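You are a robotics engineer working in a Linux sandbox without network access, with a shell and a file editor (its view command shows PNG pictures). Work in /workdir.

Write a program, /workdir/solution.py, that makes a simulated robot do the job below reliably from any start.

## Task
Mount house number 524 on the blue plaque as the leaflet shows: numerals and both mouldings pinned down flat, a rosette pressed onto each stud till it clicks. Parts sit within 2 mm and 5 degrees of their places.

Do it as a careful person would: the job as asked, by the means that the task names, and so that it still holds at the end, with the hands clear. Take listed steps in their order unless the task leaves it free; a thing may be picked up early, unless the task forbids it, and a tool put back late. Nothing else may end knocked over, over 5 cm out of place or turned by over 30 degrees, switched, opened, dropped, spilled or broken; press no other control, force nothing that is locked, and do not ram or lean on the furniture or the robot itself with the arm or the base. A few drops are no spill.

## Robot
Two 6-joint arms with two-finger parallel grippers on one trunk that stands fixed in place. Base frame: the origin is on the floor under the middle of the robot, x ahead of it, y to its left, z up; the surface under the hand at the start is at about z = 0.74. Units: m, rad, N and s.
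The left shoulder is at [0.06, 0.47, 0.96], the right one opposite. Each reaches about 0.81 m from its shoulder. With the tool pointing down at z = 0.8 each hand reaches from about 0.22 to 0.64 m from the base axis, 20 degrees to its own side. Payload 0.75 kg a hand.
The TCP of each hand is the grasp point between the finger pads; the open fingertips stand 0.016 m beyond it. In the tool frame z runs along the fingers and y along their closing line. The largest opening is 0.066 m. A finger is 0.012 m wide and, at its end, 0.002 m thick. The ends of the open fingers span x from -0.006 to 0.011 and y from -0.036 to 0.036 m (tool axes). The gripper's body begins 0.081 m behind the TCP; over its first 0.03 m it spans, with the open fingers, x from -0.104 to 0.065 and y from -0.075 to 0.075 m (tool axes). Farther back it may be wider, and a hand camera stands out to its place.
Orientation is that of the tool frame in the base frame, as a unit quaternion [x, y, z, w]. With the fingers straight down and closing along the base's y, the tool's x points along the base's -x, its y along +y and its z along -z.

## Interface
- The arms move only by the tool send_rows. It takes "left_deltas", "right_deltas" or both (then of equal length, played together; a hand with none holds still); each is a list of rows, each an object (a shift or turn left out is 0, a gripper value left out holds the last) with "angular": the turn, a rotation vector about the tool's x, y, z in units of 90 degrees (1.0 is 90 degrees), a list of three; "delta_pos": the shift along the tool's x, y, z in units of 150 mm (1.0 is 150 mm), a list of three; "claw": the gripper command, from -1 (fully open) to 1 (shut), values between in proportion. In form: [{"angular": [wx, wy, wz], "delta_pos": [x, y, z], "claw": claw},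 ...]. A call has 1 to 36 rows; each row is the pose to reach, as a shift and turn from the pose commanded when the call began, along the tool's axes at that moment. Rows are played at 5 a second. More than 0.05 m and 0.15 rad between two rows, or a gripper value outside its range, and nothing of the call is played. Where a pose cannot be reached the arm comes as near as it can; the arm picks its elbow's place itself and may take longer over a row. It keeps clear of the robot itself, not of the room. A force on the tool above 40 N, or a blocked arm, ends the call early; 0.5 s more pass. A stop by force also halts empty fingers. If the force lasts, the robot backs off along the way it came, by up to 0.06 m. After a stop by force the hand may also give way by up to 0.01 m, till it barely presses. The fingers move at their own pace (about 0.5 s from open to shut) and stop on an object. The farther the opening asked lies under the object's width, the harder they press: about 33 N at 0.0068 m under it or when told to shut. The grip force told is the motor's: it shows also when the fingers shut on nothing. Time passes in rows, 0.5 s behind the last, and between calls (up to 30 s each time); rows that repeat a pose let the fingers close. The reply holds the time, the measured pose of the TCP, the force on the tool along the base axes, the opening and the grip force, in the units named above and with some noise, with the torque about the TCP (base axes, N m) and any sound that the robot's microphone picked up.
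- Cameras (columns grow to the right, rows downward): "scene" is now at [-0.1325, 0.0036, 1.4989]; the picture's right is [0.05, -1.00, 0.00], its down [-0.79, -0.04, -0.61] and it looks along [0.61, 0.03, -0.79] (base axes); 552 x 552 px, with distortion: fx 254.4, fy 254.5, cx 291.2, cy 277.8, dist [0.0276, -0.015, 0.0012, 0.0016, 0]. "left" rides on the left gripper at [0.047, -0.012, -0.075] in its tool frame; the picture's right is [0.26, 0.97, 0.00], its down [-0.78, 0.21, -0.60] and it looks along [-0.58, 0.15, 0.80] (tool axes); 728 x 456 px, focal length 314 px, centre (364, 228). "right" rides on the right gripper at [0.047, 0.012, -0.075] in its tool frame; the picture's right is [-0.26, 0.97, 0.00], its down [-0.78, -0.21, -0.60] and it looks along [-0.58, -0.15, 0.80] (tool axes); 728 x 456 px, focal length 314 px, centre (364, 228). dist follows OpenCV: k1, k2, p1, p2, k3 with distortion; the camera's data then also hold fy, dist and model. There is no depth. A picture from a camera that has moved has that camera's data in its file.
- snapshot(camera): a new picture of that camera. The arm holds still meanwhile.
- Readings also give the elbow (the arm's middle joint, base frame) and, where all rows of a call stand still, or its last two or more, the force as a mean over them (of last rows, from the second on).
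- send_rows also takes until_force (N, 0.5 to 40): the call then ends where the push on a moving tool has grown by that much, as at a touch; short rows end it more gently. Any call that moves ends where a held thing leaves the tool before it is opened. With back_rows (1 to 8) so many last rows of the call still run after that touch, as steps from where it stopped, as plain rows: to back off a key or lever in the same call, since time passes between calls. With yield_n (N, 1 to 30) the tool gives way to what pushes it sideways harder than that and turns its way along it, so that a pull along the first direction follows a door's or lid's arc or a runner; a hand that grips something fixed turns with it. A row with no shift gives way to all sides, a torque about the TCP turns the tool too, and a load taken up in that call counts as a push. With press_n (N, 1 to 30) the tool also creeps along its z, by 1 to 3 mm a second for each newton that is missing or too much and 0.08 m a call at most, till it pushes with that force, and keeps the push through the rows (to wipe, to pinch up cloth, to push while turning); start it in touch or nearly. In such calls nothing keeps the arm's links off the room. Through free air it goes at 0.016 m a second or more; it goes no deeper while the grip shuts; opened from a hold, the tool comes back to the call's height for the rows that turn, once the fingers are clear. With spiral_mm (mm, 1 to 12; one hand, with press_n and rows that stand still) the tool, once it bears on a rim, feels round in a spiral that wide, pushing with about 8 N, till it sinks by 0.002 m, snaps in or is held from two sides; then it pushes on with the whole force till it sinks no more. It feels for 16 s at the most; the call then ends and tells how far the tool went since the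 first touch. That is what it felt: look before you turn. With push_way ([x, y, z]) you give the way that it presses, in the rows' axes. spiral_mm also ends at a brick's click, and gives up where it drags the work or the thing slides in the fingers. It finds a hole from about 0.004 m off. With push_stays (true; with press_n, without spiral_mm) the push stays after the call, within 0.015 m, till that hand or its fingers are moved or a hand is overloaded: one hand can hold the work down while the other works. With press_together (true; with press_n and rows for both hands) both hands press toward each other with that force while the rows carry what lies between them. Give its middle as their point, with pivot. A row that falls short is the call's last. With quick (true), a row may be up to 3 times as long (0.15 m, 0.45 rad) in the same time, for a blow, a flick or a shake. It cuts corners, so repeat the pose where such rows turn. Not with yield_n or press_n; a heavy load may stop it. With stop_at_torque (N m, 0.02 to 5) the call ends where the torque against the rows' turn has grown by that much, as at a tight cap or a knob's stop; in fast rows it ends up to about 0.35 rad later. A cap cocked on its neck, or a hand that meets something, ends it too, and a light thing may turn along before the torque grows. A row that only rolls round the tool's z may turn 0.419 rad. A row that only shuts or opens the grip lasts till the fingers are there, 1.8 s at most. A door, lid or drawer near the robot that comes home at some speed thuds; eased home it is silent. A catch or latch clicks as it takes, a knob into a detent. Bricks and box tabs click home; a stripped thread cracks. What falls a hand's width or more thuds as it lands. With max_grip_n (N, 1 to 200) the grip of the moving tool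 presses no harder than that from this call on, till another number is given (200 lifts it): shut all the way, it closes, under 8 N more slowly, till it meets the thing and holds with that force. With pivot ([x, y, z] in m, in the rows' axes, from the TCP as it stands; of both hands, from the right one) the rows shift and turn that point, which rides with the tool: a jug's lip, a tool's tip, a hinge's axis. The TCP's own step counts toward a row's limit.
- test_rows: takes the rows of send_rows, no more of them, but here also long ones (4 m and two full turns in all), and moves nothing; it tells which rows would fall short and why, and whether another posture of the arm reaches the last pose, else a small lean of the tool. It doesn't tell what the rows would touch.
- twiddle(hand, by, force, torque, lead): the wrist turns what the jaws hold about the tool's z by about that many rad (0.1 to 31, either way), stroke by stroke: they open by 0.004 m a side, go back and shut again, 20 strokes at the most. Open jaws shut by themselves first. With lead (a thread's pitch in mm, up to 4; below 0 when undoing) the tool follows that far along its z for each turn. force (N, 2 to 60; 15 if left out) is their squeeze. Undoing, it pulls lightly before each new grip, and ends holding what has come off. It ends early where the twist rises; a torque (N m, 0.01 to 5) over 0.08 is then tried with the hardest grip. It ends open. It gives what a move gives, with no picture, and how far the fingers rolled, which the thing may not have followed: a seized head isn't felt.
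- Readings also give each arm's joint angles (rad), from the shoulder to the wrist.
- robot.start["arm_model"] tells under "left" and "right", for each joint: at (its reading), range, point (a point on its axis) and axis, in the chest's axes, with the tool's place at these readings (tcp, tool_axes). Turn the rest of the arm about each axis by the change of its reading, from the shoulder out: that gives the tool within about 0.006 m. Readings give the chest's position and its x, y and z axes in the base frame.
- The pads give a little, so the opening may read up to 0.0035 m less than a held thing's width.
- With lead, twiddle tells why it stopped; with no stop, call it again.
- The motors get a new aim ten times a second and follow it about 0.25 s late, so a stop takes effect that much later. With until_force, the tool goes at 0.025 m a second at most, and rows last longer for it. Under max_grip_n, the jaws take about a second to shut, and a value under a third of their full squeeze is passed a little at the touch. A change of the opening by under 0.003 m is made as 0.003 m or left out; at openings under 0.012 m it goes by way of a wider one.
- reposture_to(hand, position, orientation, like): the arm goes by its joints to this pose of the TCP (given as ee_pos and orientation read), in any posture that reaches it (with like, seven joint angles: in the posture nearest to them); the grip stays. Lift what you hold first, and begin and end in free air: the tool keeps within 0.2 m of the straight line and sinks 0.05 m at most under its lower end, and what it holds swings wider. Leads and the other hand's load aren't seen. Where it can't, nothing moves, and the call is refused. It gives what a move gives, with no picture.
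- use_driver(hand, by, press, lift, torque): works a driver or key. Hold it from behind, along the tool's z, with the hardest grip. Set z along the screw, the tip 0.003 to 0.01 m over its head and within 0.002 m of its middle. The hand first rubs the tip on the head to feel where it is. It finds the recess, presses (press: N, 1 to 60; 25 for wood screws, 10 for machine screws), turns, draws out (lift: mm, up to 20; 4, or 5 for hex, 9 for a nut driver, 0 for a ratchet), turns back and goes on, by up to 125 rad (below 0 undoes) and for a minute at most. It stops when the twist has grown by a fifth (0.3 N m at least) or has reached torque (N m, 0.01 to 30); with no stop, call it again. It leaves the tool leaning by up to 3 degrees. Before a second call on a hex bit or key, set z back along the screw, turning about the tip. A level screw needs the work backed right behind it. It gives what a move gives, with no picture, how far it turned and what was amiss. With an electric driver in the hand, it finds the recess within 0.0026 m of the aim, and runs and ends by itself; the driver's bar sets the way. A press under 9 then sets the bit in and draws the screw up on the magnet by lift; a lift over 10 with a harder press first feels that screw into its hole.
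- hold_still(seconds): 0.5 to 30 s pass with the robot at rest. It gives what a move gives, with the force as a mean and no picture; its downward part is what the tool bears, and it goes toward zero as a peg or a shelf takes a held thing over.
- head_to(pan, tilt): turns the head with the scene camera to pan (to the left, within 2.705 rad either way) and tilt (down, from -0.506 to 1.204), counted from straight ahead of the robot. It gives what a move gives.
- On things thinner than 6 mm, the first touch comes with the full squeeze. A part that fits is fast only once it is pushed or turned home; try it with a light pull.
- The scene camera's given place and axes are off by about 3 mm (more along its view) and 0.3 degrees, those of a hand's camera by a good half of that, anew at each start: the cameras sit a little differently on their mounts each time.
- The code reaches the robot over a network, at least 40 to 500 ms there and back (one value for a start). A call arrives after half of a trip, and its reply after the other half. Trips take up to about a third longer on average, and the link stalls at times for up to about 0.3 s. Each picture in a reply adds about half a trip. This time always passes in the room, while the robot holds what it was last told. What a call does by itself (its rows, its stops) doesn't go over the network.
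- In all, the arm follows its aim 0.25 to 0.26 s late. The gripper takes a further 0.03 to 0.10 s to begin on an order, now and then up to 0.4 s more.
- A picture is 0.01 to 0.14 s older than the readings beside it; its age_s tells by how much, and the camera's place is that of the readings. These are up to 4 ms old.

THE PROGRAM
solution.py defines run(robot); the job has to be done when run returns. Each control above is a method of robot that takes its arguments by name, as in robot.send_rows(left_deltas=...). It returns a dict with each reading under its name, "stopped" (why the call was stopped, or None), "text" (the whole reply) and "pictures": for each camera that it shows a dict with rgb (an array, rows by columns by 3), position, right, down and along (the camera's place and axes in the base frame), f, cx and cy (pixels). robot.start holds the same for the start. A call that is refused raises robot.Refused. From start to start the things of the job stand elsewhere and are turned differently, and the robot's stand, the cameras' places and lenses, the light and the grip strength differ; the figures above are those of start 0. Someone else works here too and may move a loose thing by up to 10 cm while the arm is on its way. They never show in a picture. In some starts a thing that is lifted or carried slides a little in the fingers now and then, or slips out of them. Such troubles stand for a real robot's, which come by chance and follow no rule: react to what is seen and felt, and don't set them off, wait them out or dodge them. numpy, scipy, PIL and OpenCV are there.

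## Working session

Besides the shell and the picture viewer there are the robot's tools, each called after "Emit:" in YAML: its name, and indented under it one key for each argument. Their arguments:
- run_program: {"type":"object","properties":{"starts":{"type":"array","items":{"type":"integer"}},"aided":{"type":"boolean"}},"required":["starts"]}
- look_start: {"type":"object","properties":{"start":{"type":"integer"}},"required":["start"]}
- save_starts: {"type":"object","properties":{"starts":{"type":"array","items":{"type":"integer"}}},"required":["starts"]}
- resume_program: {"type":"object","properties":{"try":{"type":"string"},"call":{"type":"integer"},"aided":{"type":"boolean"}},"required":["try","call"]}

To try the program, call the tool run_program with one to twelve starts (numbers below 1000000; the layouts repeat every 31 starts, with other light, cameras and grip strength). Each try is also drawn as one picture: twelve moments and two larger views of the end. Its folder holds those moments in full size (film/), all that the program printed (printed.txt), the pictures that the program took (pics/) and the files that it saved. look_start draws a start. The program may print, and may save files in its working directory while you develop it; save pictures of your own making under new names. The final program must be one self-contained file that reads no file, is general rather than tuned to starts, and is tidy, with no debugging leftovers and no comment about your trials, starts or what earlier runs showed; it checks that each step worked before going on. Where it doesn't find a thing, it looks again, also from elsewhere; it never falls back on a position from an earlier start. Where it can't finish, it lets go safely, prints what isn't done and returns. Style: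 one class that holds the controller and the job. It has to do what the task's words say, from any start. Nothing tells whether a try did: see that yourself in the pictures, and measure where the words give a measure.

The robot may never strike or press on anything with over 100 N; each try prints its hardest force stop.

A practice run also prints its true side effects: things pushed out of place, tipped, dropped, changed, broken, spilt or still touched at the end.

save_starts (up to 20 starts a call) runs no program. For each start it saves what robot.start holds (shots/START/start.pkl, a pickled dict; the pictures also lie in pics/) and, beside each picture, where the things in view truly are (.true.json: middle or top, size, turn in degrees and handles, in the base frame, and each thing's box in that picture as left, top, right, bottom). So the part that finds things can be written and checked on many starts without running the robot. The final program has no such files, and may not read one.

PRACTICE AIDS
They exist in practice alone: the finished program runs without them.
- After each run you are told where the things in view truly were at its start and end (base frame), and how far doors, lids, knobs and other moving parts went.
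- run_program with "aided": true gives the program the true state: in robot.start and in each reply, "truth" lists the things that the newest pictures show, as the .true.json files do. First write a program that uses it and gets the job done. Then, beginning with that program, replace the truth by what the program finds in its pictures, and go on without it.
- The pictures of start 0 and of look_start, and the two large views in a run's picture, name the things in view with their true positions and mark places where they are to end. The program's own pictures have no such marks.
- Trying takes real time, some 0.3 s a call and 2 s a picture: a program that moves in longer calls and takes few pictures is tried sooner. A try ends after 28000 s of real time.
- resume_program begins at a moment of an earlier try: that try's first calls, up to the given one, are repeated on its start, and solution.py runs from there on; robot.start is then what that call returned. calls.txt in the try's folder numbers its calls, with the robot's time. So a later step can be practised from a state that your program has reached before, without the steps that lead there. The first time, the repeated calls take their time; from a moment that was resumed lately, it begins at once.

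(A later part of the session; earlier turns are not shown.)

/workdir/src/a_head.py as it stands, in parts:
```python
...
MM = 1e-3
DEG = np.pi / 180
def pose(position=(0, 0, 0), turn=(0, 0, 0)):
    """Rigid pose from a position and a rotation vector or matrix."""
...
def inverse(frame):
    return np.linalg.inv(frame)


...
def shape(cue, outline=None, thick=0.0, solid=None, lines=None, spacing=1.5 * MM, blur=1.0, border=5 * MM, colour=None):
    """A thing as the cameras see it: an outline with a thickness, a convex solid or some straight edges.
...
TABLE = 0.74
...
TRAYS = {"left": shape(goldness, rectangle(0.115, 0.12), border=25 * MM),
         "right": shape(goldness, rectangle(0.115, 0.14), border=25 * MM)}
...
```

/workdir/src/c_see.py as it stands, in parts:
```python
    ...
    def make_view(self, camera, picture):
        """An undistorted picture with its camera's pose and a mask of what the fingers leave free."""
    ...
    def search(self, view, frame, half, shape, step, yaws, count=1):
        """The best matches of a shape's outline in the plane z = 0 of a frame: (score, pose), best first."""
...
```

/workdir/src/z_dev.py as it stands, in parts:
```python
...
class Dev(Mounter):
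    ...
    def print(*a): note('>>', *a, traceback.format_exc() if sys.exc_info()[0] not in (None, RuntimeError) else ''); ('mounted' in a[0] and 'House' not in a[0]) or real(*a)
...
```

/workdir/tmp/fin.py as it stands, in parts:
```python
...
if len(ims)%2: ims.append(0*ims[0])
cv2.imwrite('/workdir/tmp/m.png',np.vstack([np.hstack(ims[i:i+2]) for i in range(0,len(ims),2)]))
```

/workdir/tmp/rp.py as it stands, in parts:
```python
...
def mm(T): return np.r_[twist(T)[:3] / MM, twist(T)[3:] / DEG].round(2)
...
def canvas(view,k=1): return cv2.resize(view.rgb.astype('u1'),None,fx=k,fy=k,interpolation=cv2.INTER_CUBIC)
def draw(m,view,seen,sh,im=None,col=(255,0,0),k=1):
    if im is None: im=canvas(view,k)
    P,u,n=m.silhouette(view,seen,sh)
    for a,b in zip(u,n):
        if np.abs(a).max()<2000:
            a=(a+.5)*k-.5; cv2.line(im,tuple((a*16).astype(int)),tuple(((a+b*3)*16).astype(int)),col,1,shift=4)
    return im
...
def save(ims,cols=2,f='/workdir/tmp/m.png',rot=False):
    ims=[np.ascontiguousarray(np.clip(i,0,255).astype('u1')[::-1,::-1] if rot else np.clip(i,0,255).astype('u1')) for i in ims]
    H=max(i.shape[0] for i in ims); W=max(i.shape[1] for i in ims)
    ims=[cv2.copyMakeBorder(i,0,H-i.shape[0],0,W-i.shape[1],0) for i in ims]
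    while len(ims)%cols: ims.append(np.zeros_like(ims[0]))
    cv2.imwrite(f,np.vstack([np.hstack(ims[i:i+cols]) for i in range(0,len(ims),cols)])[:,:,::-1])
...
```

Emit:
run_program:
  starts: [60,61,62,63,64,65,66,67,68,69,70,71]

```text
start 60: the program ran to its end; ended at 683 s after 396 calls; force stops 0; side effects: none; picture: runs/039_start60/film.png
truly, at the start (base frame, m): blue house plaque middle [0.467, -0.07, 0.752], turned -32.0 degrees; numeral five middle [0.538, 0.203, 0.755], turned -114.0 degrees; numeral two middle [0.452, 0.281, 0.755], turned -114.0 degrees; numeral four middle [0.601, 0.346, 0.755], turned -114.0 degrees; gold moulding middle [0.597, -0.366, 0.755], turned -6.0 degrees; gold moulding middle [0.591, -0.42, 0.755], turned -6.0 degrees; gold rosette middle [0.497, -0.486, 0.75], turned 84.0 degrees; gold rosette middle [0.555, -0.492, 0.75], turned 84.0 degrees; gold rosette middle [0.613, -0.498, 0.75], turned 84.0 degrees; gold rosette middle [0.67, -0.504, 0.75], turned 84.0 degrees; trim tray middle [0.59, -0.435, 0.747], turned -96.0 degrees; orange t-shirt middle [0.497, -0.69, 0.775], its own corners (two of the hem, then the upper outer ends) [[0.416, -0.685, 0.742], [0.492, -0.667, 0.741], [0.513, -0.788, 0.741], [0.436, -0.617, 0.743]], the middle of its top edge [0.589, -0.743, 0.742], 17% lying open; numeral tray middle [0.519, 0.297, 0.747], turned -114.0 degrees; numeral seven middle [0.569, 0.275, 0.755], turned -114.0 degrees; numeral three middle [0.486, 0.357, 0.755], turned -114.0 degrees
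truly, at the end (base frame, m): blue house plaque middle [0.373, -0.021, 0.752], turned -46.0 degrees; numeral five middle [0.316, 0.022, 0.76], turned -46.0 degrees; numeral two middle [0.364, -0.029, 0.76], turned -46.0 degrees; numeral four middle [0.413, -0.079, 0.76], turned -46.0 degrees; gold moulding middle [0.401, 0.006, 0.76], turned 134.0 degrees; gold moulding middle [0.328, -0.064, 0.76], turned 134.0 degrees; gold rosette middle [0.428, -0.162, 0.765], turned 142.0 degrees; gold rosette middle [0.235, 0.04, 0.765], turned -156.0 degrees; gold rosette middle [0.495, -0.098, 0.765], turned 131.0 degrees; gold rosette middle [0.301, 0.104, 0.765], turned 169.0 degrees; orange t-shirt middle [0.497, -0.69, 0.775], its own corners (two of the hem, then the upper outer ends) [[0.416, -0.685, 0.742], [0.492, -0.667, 0.741], [0.513, -0.788, 0.741], [0.436, -0.617, 0.743]], the middle of its top edge [0.589, -0.743, 0.742], 17% lying open; numeral three middle [0.486, 0.357, 0.755], turned -114.0 degrees; trim tray middle [0.595, -0.446, 0.747], turned -94.0 degrees; numeral tray middle [0.519, 0.297, 0.747], turned -114.0 degrees; numeral seven middle [0.569, 0.275, 0.755], turned -114.0 degrees
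numeral 5: mounted
numeral 2: mounted
numeral 4: mounted
upper moulding: mounted
lower moulding: stopped in row 10 (right hand): the held thing left the tool; the commanded pose is now the measured one; trying again
lower moulding: stopped in row 10 (right hand): the held thing left the tool; the commanded pose is now the measured one; trying again
lower moulding: mounted
upper left rosette: mounted
upper right rosette: mounted
lower left rosette: mounted
lower right rosette: mounted
House number 524 is mounted.

start 61: the program ran to its end; ended at 622 s after 363 calls; force stops 0; side effects: none; picture: runs/039_start61/film.png
truly, at the start (base frame, m): blue house plaque middle [0.486, -0.039, 0.752], turned 24.0 degrees; numeral five middle [0.666, 0.248, 0.755], turned -88.0 degrees; numeral two middle [0.554, 0.279, 0.755], turned -88.0 degrees; numeral four middle [0.659, 0.403, 0.755], turned -88.0 degrees; gold moulding middle [0.607, -0.317, 0.755], turned 10.0 degrees; gold moulding middle [0.616, -0.372, 0.755], turned 10.0 degrees; gold rosette middle [0.543, -0.46, 0.75], turned 100.0 degrees; gold rosette middle [0.6, -0.45, 0.75], turned 100.0 degrees; gold rosette middle [0.657, -0.441, 0.75], turned 100.0 degrees; gold rosette middle [0.714, -0.431, 0.75], turned 100.0 degrees; trim tray middle [0.618, -0.386, 0.747], turned -80.0 degrees
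truly, at the end (base frame, m): blue house plaque middle [0.412, -0.062, 0.752], turned 21.0 degrees; numeral five middle [0.351, -0.099, 0.76], turned 21.0 degrees; numeral two middle [0.416, -0.074, 0.76], turned 21.0 degrees; numeral four middle [0.482, -0.048, 0.76], turned 21.0 degrees; gold moulding middle [0.398, -0.026, 0.76], turned 21.0 degrees; gold moulding middle [0.435, -0.121, 0.76], turned 21.0 degrees; gold rosette middle [0.303, -0.167, 0.765], turned -171.0 degrees; gold rosette middle [0.269, -0.081, 0.765], turned -141.0 degrees; orange t-shirt middle [0.547, -0.64, 0.775], its own corners (two of the hem, then the upper outer ends) [[0.466, -0.635, 0.742], [0.542, -0.617, 0.741], [0.563, -0.738, 0.741], [0.486, -0.567, 0.743]], the middle of its top edge [0.639, -0.693, 0.742], 17% lying open; numeral three middle [0.551, 0.363, 0.755], turned -88.0 degrees; trim tray middle [0.618, -0.386, 0.747], turned -80.0 degrees; numeral tray middle [0.608, 0.323, 0.747], turned -88.0 degrees; numeral seven middle [0.663, 0.326, 0.755], turned -88.0 degrees
numeral 5: mounted
numeral 2: mounted
numeral 4: mounted
upper moulding: mounted
lower moulding: mounted
upper right rosette: mounted
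lower right rosette: mounted
upper left rosette: mounted
lower left rosette: mounted
House number 524 is mounted.

start 62: the program ran to its end; ended at 793 s after 443 calls; force stops 0; side effects: none; picture: runs/039_start62/film.png
truly, at the start (base frame, m): blue house plaque middle [0.549, 0.036, 0.752], turned 90.0 degrees; numeral five middle [0.551, 0.316, 0.755], turned -99.0 degrees; numeral two middle [0.447, 0.369, 0.755], turned -99.0 degrees; numeral four middle [0.575, 0.47, 0.755], turned -99.0 degrees; gold moulding middle [0.567, -0.276, 0.755], turned 9.0 degrees; gold moulding middle [0.575, -0.33, 0.755], turned 9.0 degrees; gold rosette middle [0.501, -0.417, 0.75], turned 99.0 degrees; gold rosette middle [0.558, -0.409, 0.75], turned 99.0 degrees; gold rosette middle [0.615, -0.4, 0.75], turned 99.0 degrees; gold rosette middle [0.673, -0.391, 0.75], turned 99.0 degrees; trim tray middle [0.578, -0.345, 0.747], turned -81.0 degrees; numeral tray middle [0.508, 0.402, 0.747], turned -99.0 degrees
truly, at the end (base frame, m): blue house plaque middle [0.292, -0.076, 0.752], turned 76.0 degrees; numeral five middle [0.286, -0.147, 0.76], turned 76.0 degrees; numeral two middle [0.303, -0.079, 0.76], turned 76.0 degrees; numeral four middle [0.32, -0.011, 0.76], turned 76.0 degrees; gold moulding middle [0.352, -0.091, 0.76], turned 76.0 degrees; gold moulding middle [0.253, -0.066, 0.76], turned 76.0 degrees; gold rosette middle [0.501, -0.417, 0.75], turned 99.0 degrees; gold rosette middle [0.292, 0.068, 0.765], turned 152.0 degrees; gold rosette middle [0.314, -0.226, 0.765], turned -88.0 degrees; gold rosette middle [0.381, 0.046, 0.765], turned 156.0 degrees; orange t-shirt middle [0.497, -0.59, 0.775], its own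 corners (two of the hem, then the upper outer ends) [[0.417, -0.585, 0.742], [0.492, -0.567, 0.741], [0.514, -0.688, 0.741], [0.437, -0.517, 0.743]], the middle of its top edge [0.589, -0.642, 0.742], 17% lying open; numeral three middle [0.461, 0.452, 0.755], turned -99.0 degrees; numeral tray middle [0.509, 0.402, 0.747], turned -99.0 degrees; numeral seven middle [0.563, 0.393, 0.755], turned -99.0 degrees; trim tray middle [0.578, -0.345, 0.747], turned -81.0 degrees
numeral 5: mounted
numeral 2: stopped in row 10 (left hand): the held thing left the tool; the commanded pose is now the measured one; trying again
numeral 2: mounted
numeral 4: stopped in row 11 (left hand): the held thing left the tool; the commanded pose is now the measured one; trying again
numeral 4: out of reach; trying again
numeral 4: stopped in row 7 (left hand): the held thing left the tool; the commanded pose is now the measured one; trying again
numeral 4: mounted
lower moulding: mounted
upper moulding: mounted
lower right rosette: mounted
upper right rosette: mounted
lower left rosette: mounted
upper left rosette: no grip reaches both the part and its place; trying again
upper left rosette: no grip reaches both the part and its place; trying again
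upper left rosette: no grip reaches both the part and its place; trying again
upper left rosette: no grip reaches both the part and its place; trying again
upper left rosette: no grip reaches both the part and its place; trying again
upper left rosette: no grip reaches both the part and its place; trying again
upper left rosette: no grip reaches both the part and its place; trying again
upper left rosette: no grip reaches both the part and its place; trying again
upper left rosette: no grip reaches both the part and its place; trying again
upper left rosette: no grip reaches both the part and its place; trying again
upper left rosette: no grip reaches both the part and its place; trying again
upper left rosette: no grip reaches both the part and its place; trying again
Stopped: the upper left rosette could not be mounted
Not done: upper left rosette

start 63: the program ran to its end; ended at 790 s after 389 calls; force stops 0; side effects: none; picture: runs/039_start63/film.png
truly, at the start (base frame, m): blue house plaque middle [0.485, -0.022, 0.752], turned 167.0 degrees; numeral five middle [0.608, 0.274, 0.755], turned -94.0 degrees; numeral two middle [0.501, 0.318, 0.755], turned -94.0 degrees; numeral four middle [0.62, 0.43, 0.755], turned -94.0 degrees; gold moulding middle [0.55, -0.302, 0.755], turned 2.0 degrees; gold moulding middle [0.552, -0.357, 0.755], turned 2.0 degrees; gold rosette middle [0.468, -0.435, 0.75], turned 92.0 degrees; gold rosette middle [0.526, -0.433, 0.75], turned 92.0 degrees; gold rosette middle [0.584, -0.431, 0.75], turned 92.0 degrees; gold rosette middle [0.642, -0.428, 0.75], turned 92.0 degrees; trim tray middle [0.553, -0.372, 0.747], turned -88.0 degrees; orange t-shirt middle [0.497, -0.64, 0.775], its own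 corners (two of the hem, then the upper outer ends) [[0.416, -0.635, 0.742], [0.492, -0.617, 0.741], [0.513, -0.738, 0.741], [0.436, -0.567, 0.743]], the middle of its top edge [0.589, -0.693, 0.742], 17% lying open
truly, at the end (base frame, m): blue house plaque middle [0.401, -0.12, 0.752], turned 167.0 degrees; numeral five middle [0.472, -0.125, 0.76], turned 167.0 degrees; numeral two middle [0.404, -0.108, 0.76], turned 167.0 degrees; numeral four middle [0.336, -0.092, 0.76], turned 167.0 degrees; gold moulding middle [0.416, -0.059, 0.76], turned -13.0 degrees; gold moulding middle [0.393, -0.158, 0.76], turned -13.0 degrees; gold rosette middle [0.257, -0.121, 0.765], turned 57.0 degrees; gold rosette middle [0.279, -0.031, 0.765], turned 87.0 degrees; gold rosette middle [0.53, -0.186, 0.765], turned 87.0 degrees; gold rosette middle [0.551, -0.096, 0.765], turned 139.0 degrees; orange t-shirt middle [0.497, -0.64, 0.775], its own corners (two of the hem, then the upper outer ends) [[0.416, -0.635, 0.742], [0.492, -0.617, 0.741], [0.513, -0.738, 0.741], [0.436, -0.567, 0.743]], the middle of its top edge [0.589, -0.693, 0.742], 17% lying open; numeral three middle [0.507, 0.402, 0.755], turned -94.0 degrees; trim tray middle [0.552, -0.372, 0.747], turned -88.0 degrees; numeral tray middle [0.559, 0.356, 0.747], turned -94.0 degrees; numeral seven middle [0.614, 0.352, 0.755], turned -94.0 degrees
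numeral 5: mounted
numeral 2: mounted
numeral 4: mounted
lower moulding: mounted
upper moulding: mounted
lower left rosette: mounted
upper left rosette: mounted
lower right rosette: mounted
upper right rosette: mounted
House number 524 is mounted.

start 64: the program ran to its end; ended at 689 s after 392 calls; force stops 0; side effects: none; picture: runs/039_start64/film.png
truly, at the start (base frame, m): blue house plaque middle [0.441, 0.062, 0.752], turned 144.0 degrees; numeral five middle [0.571, 0.343, 0.755], turned -93.0 degrees; numeral two middle [0.463, 0.385, 0.755], turned -93.0 degrees; numeral four middle [0.58, 0.499, 0.755], turned -93.0 degrees; gold moulding middle [0.567, -0.208, 0.755], turned -5.0 degrees; gold moulding middle [0.561, -0.263, 0.755], turned -5.0 degrees; gold rosette middle [0.468, -0.329, 0.75], turned 85.0 degrees; gold rosette middle [0.525, -0.335, 0.75], turned 85.0 degrees; gold rosette middle [0.583, -0.34, 0.75], turned 85.0 degrees; gold rosette middle [0.641, -0.346, 0.75], turned 85.0 degrees; trim tray middle [0.56, -0.278, 0.747], turned -95.0 degrees; orange t-shirt middle [0.497, -0.54, 0.775], its own corners (two of the hem, then the upper outer ends) [[0.416, -0.535, 0.742], [0.492, -0.517, 0.741], [0.513, -0.638, 0.741], [0.436, -0.467, 0.743]], the middle of its top edge [0.589, -0.593, 0.742], 17% lying open
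truly, at the end (base frame, m): blue house plaque middle [0.396, -0.079, 0.752], turned 168.0 degrees; numeral five middle [0.467, -0.082, 0.76], turned 168.0 degrees; numeral two middle [0.399, -0.067, 0.76], turned 168.0 degrees; numeral four middle [0.33, -0.053, 0.76], turned 168.0 degrees; gold moulding middle [0.409, -0.017, 0.76], turned -12.0 degrees; gold moulding middle [0.389, -0.117, 0.76], turned -12.0 degrees; gold rosette middle [0.252, -0.084, 0.765], turned 79.0 degrees; gold rosette middle [0.271, 0.006, 0.765], turned 107.0 degrees; gold rosette middle [0.526, -0.141, 0.765], turned 73.0 degrees; gold rosette middle [0.545, -0.051, 0.765], turned 130.0 degrees; orange t-shirt middle [0.497, -0.54, 0.775], its own corners (two of the hem, then the upper outer ends) [[0.416, -0.535, 0.742], [0.492, -0.517, 0.741], [0.513, -0.638, 0.741], [0.436, -0.467, 0.743]], the middle of its top edge [0.589, -0.593, 0.742], 17% lying open; numeral three middle [0.468, 0.468, 0.755], turned -93.0 degrees; numeral tray middle [0.521, 0.424, 0.747], turned -93.0 degrees; numeral seven middle [0.575, 0.421, 0.755], turned -93.0 degrees; trim tray middle [0.556, -0.284, 0.747], turned -95.0 degrees
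numeral 5: mounted
numeral 2: mounted
numeral 4: mounted
lower moulding: mounted
upper moulding: mounted
lower left rosette: mounted
upper left rosette: mounted
lower right rosette: mounted
upper right rosette: mounted
House number 524 is mounted.

start 65: the program ran to its end; ended at 650 s after 383 calls; force stops 0; side effects: none; picture: runs/039_start65/film.png
truly, at the start (base frame, m): blue house plaque middle [0.521, 0.086, 0.752], turned -90.0 degrees; numeral five middle [0.622, 0.357, 0.755], turned -84.0 degrees; numeral two middle [0.508, 0.381, 0.755], turned -84.0 degrees; numeral four middle [0.605, 0.512, 0.755], turned -84.0 degrees; gold moulding middle [0.577, -0.225, 0.755], turned 5.0 degrees; gold moulding middle [0.582, -0.28, 0.755], turned 5.0 degrees; gold rosette middle [0.503, -0.363, 0.75], turned 95.0 degrees; gold rosette middle [0.56, -0.358, 0.75], turned 95.0 degrees; gold rosette middle [0.618, -0.352, 0.75], turned 95.0 degrees; gold rosette middle [0.676, -0.346, 0.75], turned 95.0 degrees; trim tray middle [0.584, -0.295, 0.747], turned -85.0 degrees; orange t-shirt middle [0.497, -0.54, 0.775], its own corners (two of the hem, then the upper outer ends) [[0.416, -0.535, 0.742], [0.492, -0.517, 0.741], [0.513, -0.638, 0.741], [0.436, -0.467, 0.743]], the middle of its top edge [0.589, -0.593, 0.742], 17% lying open; numeral three middle [0.499, 0.465, 0.755], turned -84.0 degrees
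truly, at the end (base frame, m): blue house plaque middle [0.4, -0.11, 0.752], turned -122.0 degrees; numeral five middle [0.427, -0.044, 0.76], turned -122.0 degrees; numeral two middle [0.39, -0.104, 0.76], turned -122.0 degrees; numeral four middle [0.353, -0.163, 0.76], turned -122.0 degrees; gold moulding middle [0.433, -0.131, 0.76], turned 58.0 degrees; gold moulding middle [0.347, -0.077, 0.76], turned 58.0 degrees; gold rosette middle [0.354, -0.247, 0.765], turned 47.0 degrees; gold rosette middle [0.425, 0.039, 0.765], turned 77.0 degrees; gold rosette middle [0.276, -0.198, 0.765], turned -73.0 degrees; gold rosette middle [0.503, -0.01, 0.765], turned 159.0 degrees; orange t-shirt middle [0.497, -0.54, 0.775], its own corners (two of the hem, then the upper outer ends) [[0.416, -0.535, 0.742], [0.492, -0.517, 0.741], [0.513, -0.638, 0.741], [0.436, -0.467, 0.743]], the middle of its top edge [0.589, -0.593, 0.742], 17% lying open; numeral three middle [0.502, 0.574, 0.755], turned -84.0 degrees; numeral tray middle [0.561, 0.538, 0.747], turned -84.0 degrees; numeral seven middle [0.615, 0.543, 0.755], turned -84.0 degrees; trim tray middle [0.58, -0.312, 0.747], turned -79.0 degrees
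numeral 5: mounted
numeral 2: the part is no longer where it was; trying again
numeral 2: mounted
numeral 4: the part is no longer where it was; trying again
numeral 4: mounted
upper moulding: mounted
lower moulding: mounted
upper left rosette: mounted
lower left rosette: mounted
upper right rosette: mounted
lower right rosette: mounted
House number 524 is mounted.

start 66: the program ran to its end; ended at 607 s after 362 calls; force stops 0; side effects: none; picture: runs/039_start66/film.png
truly, at the start (base frame, m): blue house plaque middle [0.54, -0.002, 0.752], turned 166.0 degrees; numeral five middle [0.657, 0.278, 0.755], turned -72.0 degrees; numeral two middle [0.541, 0.278, 0.755], turned -72.0 degrees; numeral four middle [0.608, 0.426, 0.755], turned -72.0 degrees; gold moulding middle [0.59, -0.277, 0.755], turned 10.0 degrees; gold moulding middle [0.6, -0.332, 0.755], turned 10.0 degrees; gold rosette middle [0.642, -0.4, 0.75], turned 100.0 degrees; gold rosette middle [0.699, -0.39, 0.75], turned 100.0 degrees; orange t-shirt middle [0.547, -0.64, 0.775], its own corners (two of the hem, then the upper outer ends) [[0.467, -0.635, 0.742], [0.542, -0.617, 0.741], [0.564, -0.738, 0.741], [0.487, -0.567, 0.743]], the middle of its top edge [0.639, -0.692, 0.742], 17% lying open; numeral three middle [0.515, 0.358, 0.755], turned -72.0 degrees; numeral tray middle [0.58, 0.335, 0.747], turned -72.0 degrees
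truly, at the end (base frame, m): blue house plaque middle [0.412, -0.089, 0.752], turned 164.0 degrees; numeral five middle [0.482, -0.097, 0.76], turned 164.0 degrees; numeral two middle [0.415, -0.078, 0.76], turned 164.0 degrees; numeral four middle [0.348, -0.058, 0.76], turned 164.0 degrees; gold moulding middle [0.429, -0.029, 0.76], turned -16.0 degrees; gold moulding middle [0.401, -0.127, 0.76], turned -16.0 degrees; gold rosette middle [0.268, -0.083, 0.765], turned 153.0 degrees; gold rosette middle [0.294, 0.005, 0.765], turned 153.0 degrees; gold rosette middle [0.537, -0.161, 0.765], turned 156.0 degrees; gold rosette middle [0.563, -0.073, 0.765], turned 153.0 degrees; orange t-shirt middle [0.547, -0.64, 0.775], its own corners (two of the hem, then the upper outer ends) [[0.467, -0.635, 0.742], [0.542, -0.617, 0.741], [0.564, -0.738, 0.741], [0.487, -0.567, 0.743]], the middle of its top edge [0.639, -0.692, 0.742], 17% lying open; numeral three middle [0.515, 0.358, 0.755], turned -72.0 degrees; numeral tray middle [0.58, 0.335, 0.747], turned -72.0 degrees; trim tray middle [0.603, -0.344, 0.747], turned -80.0 degrees; numeral seven middle [0.633, 0.352, 0.755], turned -72.0 degrees
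numeral 5: mounted
numeral 2: mounted
numeral 4: mounted
lower moulding: mounted
upper moulding: mounted
lower left rosette: mounted
upper left rosette: mounted
lower right rosette: mounted
upper right rosette: mounted
House number 524 is mounted.

start 67: the program ran to its end; ended at 615 s after 334 calls; force stops 0; side effects: none; picture: runs/039_start67/film.png
truly, at the start (base frame, m): blue house plaque middle [0.489, -0.048, 0.752], turned 176.0 degrees; numeral five middle [0.651, 0.272, 0.755], turned -80.0 degrees; numeral two middle [0.536, 0.288, 0.755], turned -80.0 degrees; gold moulding middle [0.577, -0.3, 0.755], turned 13.0 degrees; gold moulding middle [0.589, -0.354, 0.755], turned 13.0 degrees; gold rosette middle [0.521, -0.446, 0.75], turned 103.0 degrees; gold rosette middle [0.578, -0.433, 0.75], turned 103.0 degrees; gold rosette middle [0.634, -0.42, 0.75], turned 103.0 degrees; gold rosette middle [0.691, -0.407, 0.75], turned 103.0 degrees; trim tray middle [0.593, -0.368, 0.747], turned -77.0 degrees; numeral three middle [0.522, 0.37, 0.755], turned -80.0 degrees; numeral tray middle [0.583, 0.339, 0.747], turned -80.0 degrees
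truly, at the end (base frame, m): blue house plaque middle [0.418, -0.072, 0.752], turned 176.0 degrees; numeral five middle [0.489, -0.065, 0.76], turned 176.0 degrees; numeral two middle [0.419, -0.06, 0.76], turned 176.0 degrees; numeral four middle [0.349, -0.055, 0.76], turned 176.0 degrees; gold moulding middle [0.422, -0.009, 0.76], turned -4.0 degrees; gold moulding middle [0.415, -0.111, 0.76], turned -4.0 degrees; gold rosette middle [0.276, -0.096, 0.765], turned 171.0 degrees; gold rosette middle [0.283, -0.004, 0.765], turned 170.0 degrees; gold rosette middle [0.555, -0.116, 0.765], turned 138.0 degrees; gold rosette middle [0.562, -0.024, 0.765], turned 157.0 degrees; orange t-shirt middle [0.547, -0.64, 0.775], its own corners (two of the hem, then the upper outer ends) [[0.467, -0.635, 0.742], [0.542, -0.617, 0.741], [0.564, -0.738, 0.741], [0.487, -0.567, 0.743]], the middle of its top edge [0.639, -0.692, 0.742], 17% lying open; numeral three middle [0.522, 0.37, 0.755], turned -80.0 degrees; numeral tray middle [0.583, 0.339, 0.747], turned -80.0 degrees; trim tray middle [0.593, -0.366, 0.747], turned -77.0 degrees; numeral seven middle [0.637, 0.349, 0.755], turned -80.0 degrees
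numeral 5: mounted
numeral 2: mounted
numeral 4: mounted
lower moulding: mounted
upper moulding: mounted
lower left rosette: mounted
upper left rosette: mounted
lower right rosette: mounted
upper right rosette: mounted
House number 524 is mounted.

start 68: the program ran to its end; ended at 701 s after 371 calls; force stops 0; side effects: none; picture: runs/039_start68/film.png
truly, at the start (base frame, m): blue house plaque middle [0.445, 0.036, 0.752], turned 66.0 degrees; numeral five middle [0.564, 0.309, 0.755], turned -90.0 degrees; numeral two middle [0.454, 0.345, 0.755], turned -90.0 degrees; numeral four middle [0.564, 0.465, 0.755], turned -90.0 degrees; gold moulding middle [0.599, -0.258, 0.755], turned -6.0 degrees; gold moulding middle [0.593, -0.312, 0.755], turned -6.0 degrees; gold rosette middle [0.499, -0.378, 0.75], turned 84.0 degrees; gold rosette middle [0.557, -0.384, 0.75], turned 84.0 degrees; gold rosette middle [0.614, -0.39, 0.75], turned 84.0 degrees; gold rosette middle [0.672, -0.396, 0.75], turned 84.0 degrees; trim tray middle [0.592, -0.327, 0.747], turned -96.0 degrees; orange t-shirt middle [0.497, -0.59, 0.775], its own corners (two of the hem, then the upper outer ends) [[0.416, -0.585, 0.742], [0.492, -0.567, 0.741], [0.513, -0.688, 0.741], [0.436, -0.517, 0.743]], the middle of its top edge [0.589, -0.643, 0.742], 17% lying open; numeral tray middle [0.509, 0.387, 0.747], turned -90.0 degrees
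truly, at the end (base frame, m): blue house plaque middle [0.321, -0.076, 0.752], turned 88.0 degrees; numeral five middle [0.331, -0.147, 0.76], turned 89.0 degrees; numeral two middle [0.333, -0.076, 0.76], turned 88.0 degrees; numeral four middle [0.335, -0.007, 0.76], turned 89.0 degrees; gold moulding middle [0.384, -0.078, 0.76], turned 89.0 degrees; gold moulding middle [0.282, -0.075, 0.76], turned 89.0 degrees; gold rosette middle [0.283, -0.215, 0.765], turned -27.0 degrees; gold rosette middle [0.375, -0.218, 0.765], turned 91.0 degrees; gold rosette middle [0.291, 0.065, 0.765], turned 152.0 degrees; gold rosette middle [0.383, 0.062, 0.765], turned 143.0 degrees; orange t-shirt middle [0.497, -0.59, 0.775], its own corners (two of the hem, then the upper outer ends) [[0.416, -0.585, 0.742], [0.492, -0.567, 0.741], [0.513, -0.688, 0.741], [0.436, -0.517, 0.743]], the middle of its top edge [0.589, -0.643, 0.742], 17% lying open; numeral three middle [0.454, 0.429, 0.755], turned -90.0 degrees; numeral tray middle [0.509, 0.387, 0.747], turned -90.0 degrees; numeral seven middle [0.564, 0.387, 0.755], turned -90.0 degrees; trim tray middle [0.59, -0.328, 0.747], turned -96.0 degrees
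numeral 5: mounted
numeral 2: mounted
numeral 4: mounted
lower moulding: mounted
upper moulding: mounted
lower right rosette: mounted
upper right rosette: mounted
lower left rosette: mounted
upper left rosette: mounted
House number 524 is mounted.

start 69: the program ran to its end; ended at 749 s after 386 calls; force stops 0; side effects: none; picture: runs/039_start69/film.png
truly, at the start (base frame, m): blue house plaque middle [0.468, 0.045, 0.752], turned -156.0 degrees; numeral five middle [0.578, 0.324, 0.755], turned -106.0 degrees; numeral two middle [0.482, 0.389, 0.755], turned -106.0 degrees; numeral four middle [0.622, 0.473, 0.755], turned -106.0 degrees; gold moulding middle [0.517, -0.234, 0.755], turned 9.0 degrees; gold moulding middle [0.526, -0.289, 0.755], turned 9.0 degrees; gold rosette middle [0.452, -0.377, 0.75], turned 99.0 degrees; gold rosette middle [0.509, -0.367, 0.75], turned 99.0 degrees; gold rosette middle [0.567, -0.358, 0.75], turned 99.0 degrees; gold rosette middle [0.624, -0.349, 0.75], turned 99.0 degrees; trim tray middle [0.528, -0.303, 0.747], turned -81.0 degrees; orange t-shirt middle [0.497, -0.59, 0.775], its own corners (two of the hem, then the upper outer ends) [[0.416, -0.585, 0.742], [0.492, -0.567, 0.741], [0.513, -0.688, 0.741], [0.436, -0.517, 0.743]], the middle of its top edge [0.589, -0.643, 0.742], 17% lying open
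truly, at the end (base frame, m): blue house plaque middle [0.404, -0.1, 0.752], turned -145.0 degrees; numeral five middle [0.455, -0.05, 0.76], turned -145.0 degrees; numeral two middle [0.398, -0.091, 0.76], turned -145.0 degrees; numeral four middle [0.34, -0.131, 0.76], turned -145.0 degrees; gold moulding middle [0.368, -0.049, 0.76], turned 35.0 degrees; gold moulding middle [0.427, -0.132, 0.76], turned 35.0 degrees; gold rosette middle [0.257, -0.134, 0.765], turned 142.0 degrees; gold rosette middle [0.539, -0.048, 0.765], turned 174.0 degrees; gold rosette middle [0.31, -0.209, 0.765], turned -97.0 degrees; gold rosette middle [0.486, 0.027, 0.765], turned 137.0 degrees; orange t-shirt middle [0.497, -0.59, 0.775], its own corners (two of the hem, then the upper outer ends) [[0.416, -0.585, 0.742], [0.492, -0.567, 0.741], [0.513, -0.688, 0.741], [0.436, -0.517, 0.743]], the middle of its top edge [0.589, -0.643, 0.742], 17% lying open; numeral three middle [0.506, 0.47, 0.755], turned -106.0 degrees; numeral tray middle [0.547, 0.414, 0.747], turned -106.0 degrees; numeral seven middle [0.6, 0.399, 0.755], turned -106.0 degrees; trim tray middle [0.528, -0.303, 0.747], turned -81.0 degrees
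numeral 5: mounted
numeral 2: stopped in row 7 (left hand): the held thing left the tool; the commanded pose is now the measured one; trying again
numeral 2: mounted
numeral 4: mounted
lower moulding: mounted
upper moulding: mounted
lower left rosette: mounted
upper left rosette: mounted
lower right rosette: mounted
upper right rosette: mounted
House number 524 is mounted.

start 70: the program ran to its end; ended at 719 s after 396 calls; force stops 0; side effects: none; picture: runs/039_start70/film.png
truly, at the start (base frame, m): blue house plaque middle [0.493, -0.024, 0.752], turned 145.0 degrees; numeral five middle [0.583, 0.266, 0.755], turned -95.0 degrees; numeral two middle [0.476, 0.312, 0.755], turned -95.0 degrees; numeral four middle [0.597, 0.422, 0.755], turned -95.0 degrees; gold moulding middle [0.556, -0.278, 0.755], turned 5.0 degrees; gold moulding middle [0.561, -0.333, 0.755], turned 5.0 degrees; gold rosette middle [0.481, -0.416, 0.75], turned 95.0 degrees; gold rosette middle [0.539, -0.41, 0.75], turned 95.0 degrees; gold rosette middle [0.597, -0.405, 0.75], turned 95.0 degrees; gold rosette middle [0.655, -0.4, 0.75], turned 95.0 degrees; trim tray middle [0.563, -0.348, 0.747], turned -85.0 degrees; orange t-shirt middle [0.497, -0.64, 0.775], its own corners (two of the hem, then the upper outer ends) [[0.416, -0.635, 0.742], [0.492, -0.617, 0.741], [0.513, -0.738, 0.741], [0.436, -0.567, 0.743]], the middle of its top edge [0.589, -0.693, 0.742], 17% lying open; numeral tray middle [0.535, 0.349, 0.747], turned -95.0 degrees; numeral three middle [0.484, 0.396, 0.755], turned -95.0 degrees
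truly, at the end (base frame, m): blue house plaque middle [0.339, -0.056, 0.752], turned 112.0 degrees; numeral five middle [0.376, -0.116, 0.76], turned 112.0 degrees; numeral two middle [0.351, -0.051, 0.76], turned 112.0 degrees; numeral four middle [0.324, 0.014, 0.76], turned 112.0 degrees; gold moulding middle [0.398, -0.032, 0.76], turned 112.0 degrees; gold moulding middle [0.303, -0.07, 0.76], turned 112.0 degrees; gold rosette middle [0.445, -0.164, 0.765], turned 155.0 degrees; gold rosette middle [0.256, 0.062, 0.765], turned 126.0 degrees; gold rosette middle [0.36, -0.198, 0.765], turned 125.0 degrees; gold rosette middle [0.341, 0.096, 0.765], turned 131.0 degrees; orange t-shirt middle [0.497, -0.64, 0.775], its own corners (two of the hem, then the upper outer ends) [[0.416, -0.635, 0.742], [0.492, -0.617, 0.741], [0.513, -0.738, 0.741], [0.436, -0.567, 0.743]], the middle of its top edge [0.589, -0.693, 0.742], 17% lying open; numeral three middle [0.484, 0.396, 0.755], turned -95.0 degrees; numeral tray middle [0.535, 0.349, 0.747], turned -95.0 degrees; trim tray middle [0.563, -0.348, 0.747], turned -85.0 degrees; numeral seven middle [0.59, 0.344, 0.755], turned -95.0 degrees
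numeral 5: mounted
numeral 2: mounted
numeral 4: mounted
lower moulding: mounted
upper moulding: mounted
lower right rosette: the part is no longer where it was; trying again
lower right rosette: mounted
upper right rosette: mounted
lower left rosette: mounted
upper left rosette: mounted
House number 524 is mounted.

start 71: the program ran to its end; ended at 618 s after 345 calls; force stops 0; side effects: none; picture: runs/039_start71/film.png
truly, at the start (base frame, m): blue house plaque middle [0.464, 0.081, 0.752], turned -128.0 degrees; numeral five middle [0.598, 0.337, 0.755], turned -88.0 degrees; numeral two middle [0.487, 0.369, 0.755], turned -88.0 degrees; numeral four middle [0.593, 0.493, 0.755], turned -88.0 degrees; gold moulding middle [0.565, -0.223, 0.755], turned -4.0 degrees; gold moulding middle [0.562, -0.278, 0.755], turned -4.0 degrees; gold rosette middle [0.47, -0.347, 0.75], turned 86.0 degrees; gold rosette middle [0.528, -0.351, 0.75], turned 86.0 degrees; gold rosette middle [0.586, -0.354, 0.75], turned 86.0 degrees; gold rosette middle [0.644, -0.358, 0.75], turned 86.0 degrees; trim tray middle [0.561, -0.293, 0.747], turned -94.0 degrees
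truly, at the end (base frame, m): blue house plaque middle [0.316, -0.096, 0.752], turned -97.0 degrees; numeral five middle [0.313, -0.025, 0.76], turned -97.0 degrees; numeral two middle [0.305, -0.094, 0.76], turned -97.0 degrees; numeral four middle [0.297, -0.164, 0.76], turned -97.0 degrees; gold moulding middle [0.355, -0.1, 0.76], turned 83.0 degrees; gold moulding middle [0.254, -0.088, 0.76], turned 83.0 degrees; gold rosette middle [0.242, -0.228, 0.765], turned -2.0 degrees; gold rosette middle [0.334, -0.239, 0.765], turned -33.0 degrees; gold rosette middle [0.276, 0.05, 0.765], turned 139.0 degrees; gold rosette middle [0.367, 0.039, 0.765], turned 139.0 degrees; orange t-shirt middle [0.497, -0.54, 0.775], its own corners (two of the hem, then the upper outer ends) [[0.416, -0.535, 0.742], [0.492, -0.517, 0.741], [0.513, -0.638, 0.741], [0.436, -0.467, 0.743]], the middle of its top edge [0.589, -0.593, 0.742], 17% lying open; numeral three middle [0.484, 0.453, 0.755], turned -88.0 degrees; numeral tray middle [0.541, 0.413, 0.747], turned -88.0 degrees; numeral seven middle [0.596, 0.415, 0.755], turned -88.0 degrees; trim tray middle [0.562, -0.292, 0.747], turned -94.0 degrees
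numeral 5: mounted
numeral 2: stopped in row 8 (left hand): the held thing left the tool; the commanded pose is now the measured one; trying again
numeral 2: mounted
numeral 4: mounted
upper moulding: mounted
lower moulding: mounted
upper left rosette: mounted
lower left rosette: mounted
upper right rosette: mounted
lower right rosette: mounted
House number 524 is mounted.
```

View /workdir/runs/039_start62/film.png

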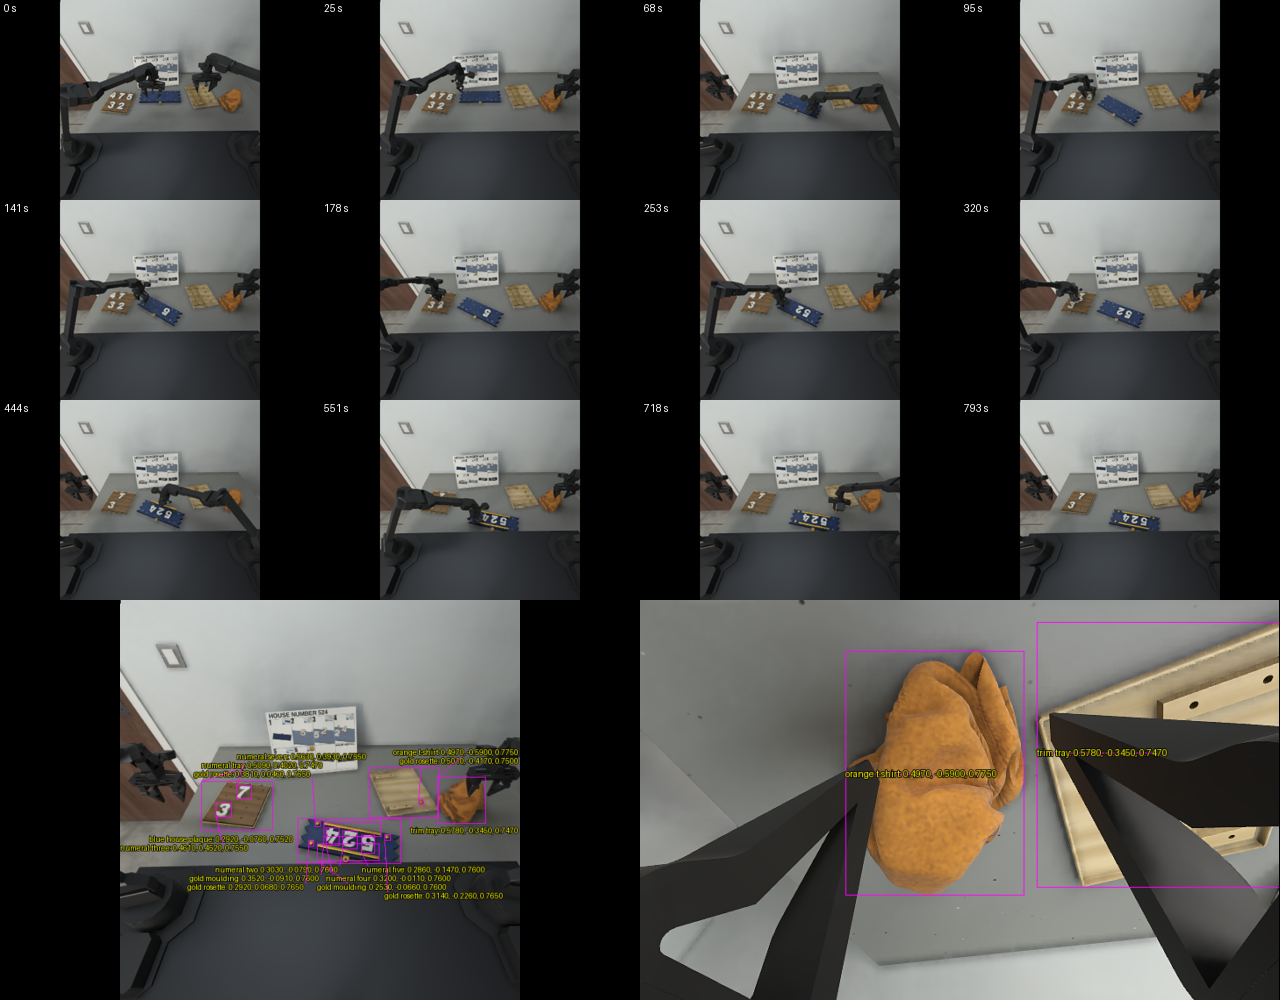

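```bash
cd /workdir; ls runs/039_start65 runs/039_start65/film; ls runs/039_start65/pics/*.png | wc -l
```

```text
runs/039_start65:
calls.txt
film
film.png
pics
printed.txt
solution.py

runs/039_start65/film:
00_0s.png
01_25s.png
02_58s.png
03_80s.png
04_108s.png
05_162s.png
06_208s.png
07_288s.png
08_359s.png
09_444s.png
10_614s.png
11_650s.png
108
```

```bash
cd /workdir; python3 - <<'E'
import cv2,numpy as np,glob
fs=sorted(glob.glob('/workdir/runs/039_start65/film/*.png'))
ims=[]
for f in [fs[i] for i in (0,4,5,6,7,8,9,11)]:
    im=cv2.imread(f); h,w=im.shape[:2]; c=im[int(h*.3):int(h*.72),:].copy(); cv2.putText(c,f.split('/')[-1],(5,18),0,.6,(0,0,255),2); ims.append(c)
cv2.imwrite('/workdir/tmp/m.png',np.vstack([np.hstack(ims[i:i+2]) for i in range(0,8,2)]))
E
```

```text
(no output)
```

View /workdir/tmp/m.png

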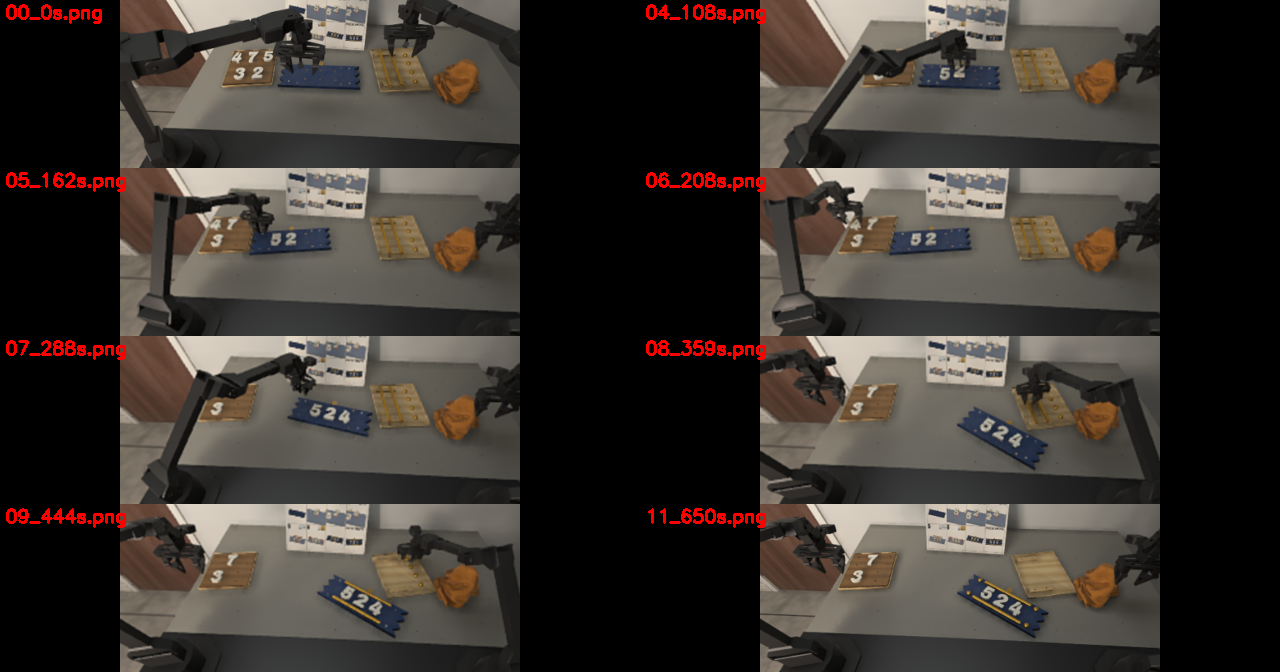

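```bash
cd /workdir; awk '$2>100 && $2<190' runs/039_start65/calls.txt | grep snap | tr '\n' ';' | cut -c1-600; echo; ls runs/039_start65/pics/*.png | xargs -n1 basename | head -42 | tr '\n' ' '; cat runs/039_start65/pics/*_scene.json | head -c 900
```

```text
65 100.5 s snapshot;67 104.5 s snapshot;70 110.0 s snapshot;74 115.0 s snapshot;79 121.8 s snapshot;81 124.8 s snapshot;83 127.1 s snapshot;85 129.4 s snapshot;87 135.1 s snapshot;90 146.2 s snapshot;100 167.0 s snapshot;103 172.3 s snapshot;107 179.8 s snapshot;109 187.7 s snapshot;

000_left.png 000_right.png 000_scene.png 006_scene.png 008_left.png 011_left.png 013_left.png 016_left.png 018_left.png 021_left.png 025_left.png 028_left.png 035_left.png 039_left.png 043_left.png 047_left.png 054_left.png 056_left.png 059_left.png 062_left.png 066_left.png 068_left.png 072_left.png 076_left.png 081_left.png 083_left.png 087_left.png 092_left.png 098_left.png 100_left.png 102_left.png 105_left.png 107_left.png 111_left.png 123_left.png 127_left.png 132_left.png 134_left.png 137_left.png 140_left.png 143_left.png 148_left.png {"position": [-0.131, 0.0038, 1.5009], "right": [0.0493, -0.9988, 0.0], "down": [-0.7752, -0.0382, -0.6306], "along": [0.6298, 0.0311, -0.7761], "f": 285.7, "cx": 291.2, "cy": 277.8, "fy": 285.8, "dist": [0.0276, -0.015, 0.0012, 0.0016, 0], "model": "radial", "age_s": 0.084}{"position": [-0.131, 0.0038, 1.5009], "right": [0.0492, -0.9988, 0.0], "down": [-0.7752, -0.0382, -0.6306], "along": [0.6298, 0.0311, -0.7761], "f": 285.7, "cx": 291.2, "cy": 277.8, "fy": 285.8, "dist": [0.0276, -0.015, 0.0012, 0.0016, 0], "model": "radial", "age_s": 0.097}xargs: basename: terminated by signal 13
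```

```bash
cd /workdir/tmp; cat > t16.py <<'E'
from rp import *
def pic(f):
    p=json.load(open(f[:-3]+'json')); p['rgb']=cv2.imread(f)[:,:,::-1].copy(); return p
class M(Mounter):
    def __init__(s): s.arms={}
m=M(); d='/workdir/runs/039_start65/pics/'
v=m.make_view('scene',pic(d+'006_scene.png')); im=canvas(v)
for hand,y in (('left',.47),('right',-.47)):
    ms=m.search(v,pose((0.52,0.75*y,TABLE+0.012)),(0.3,0.3),TRAYS[hand],5*MM,np.arange(0,180,5)*DEG,2)
    print(hand,[(round(s,2),mm(f)[[0,1,5]]) for s,f in ms]); draw(m,v,inverse(v.camera)@ms[0][1],TRAYS[hand],im)
ims=[cv2.resize(im[150:400,70:470],(728,456))]+[cv2.imread(d+f+'_left.png')[::-1,::-1,::-1] for f in ('087','098','107','111','123')]
save(ims,2)
E
python3 t16.py
```

```text
left [(0.59, array([310. , 147.5,  90. ])), (0.59, array([550. , 432.5,  95. ]))]
right [(0.73, array([ 580. , -287.5,   95. ])), (0.54, array([ 520. , -577.5,   10. ]))]
```

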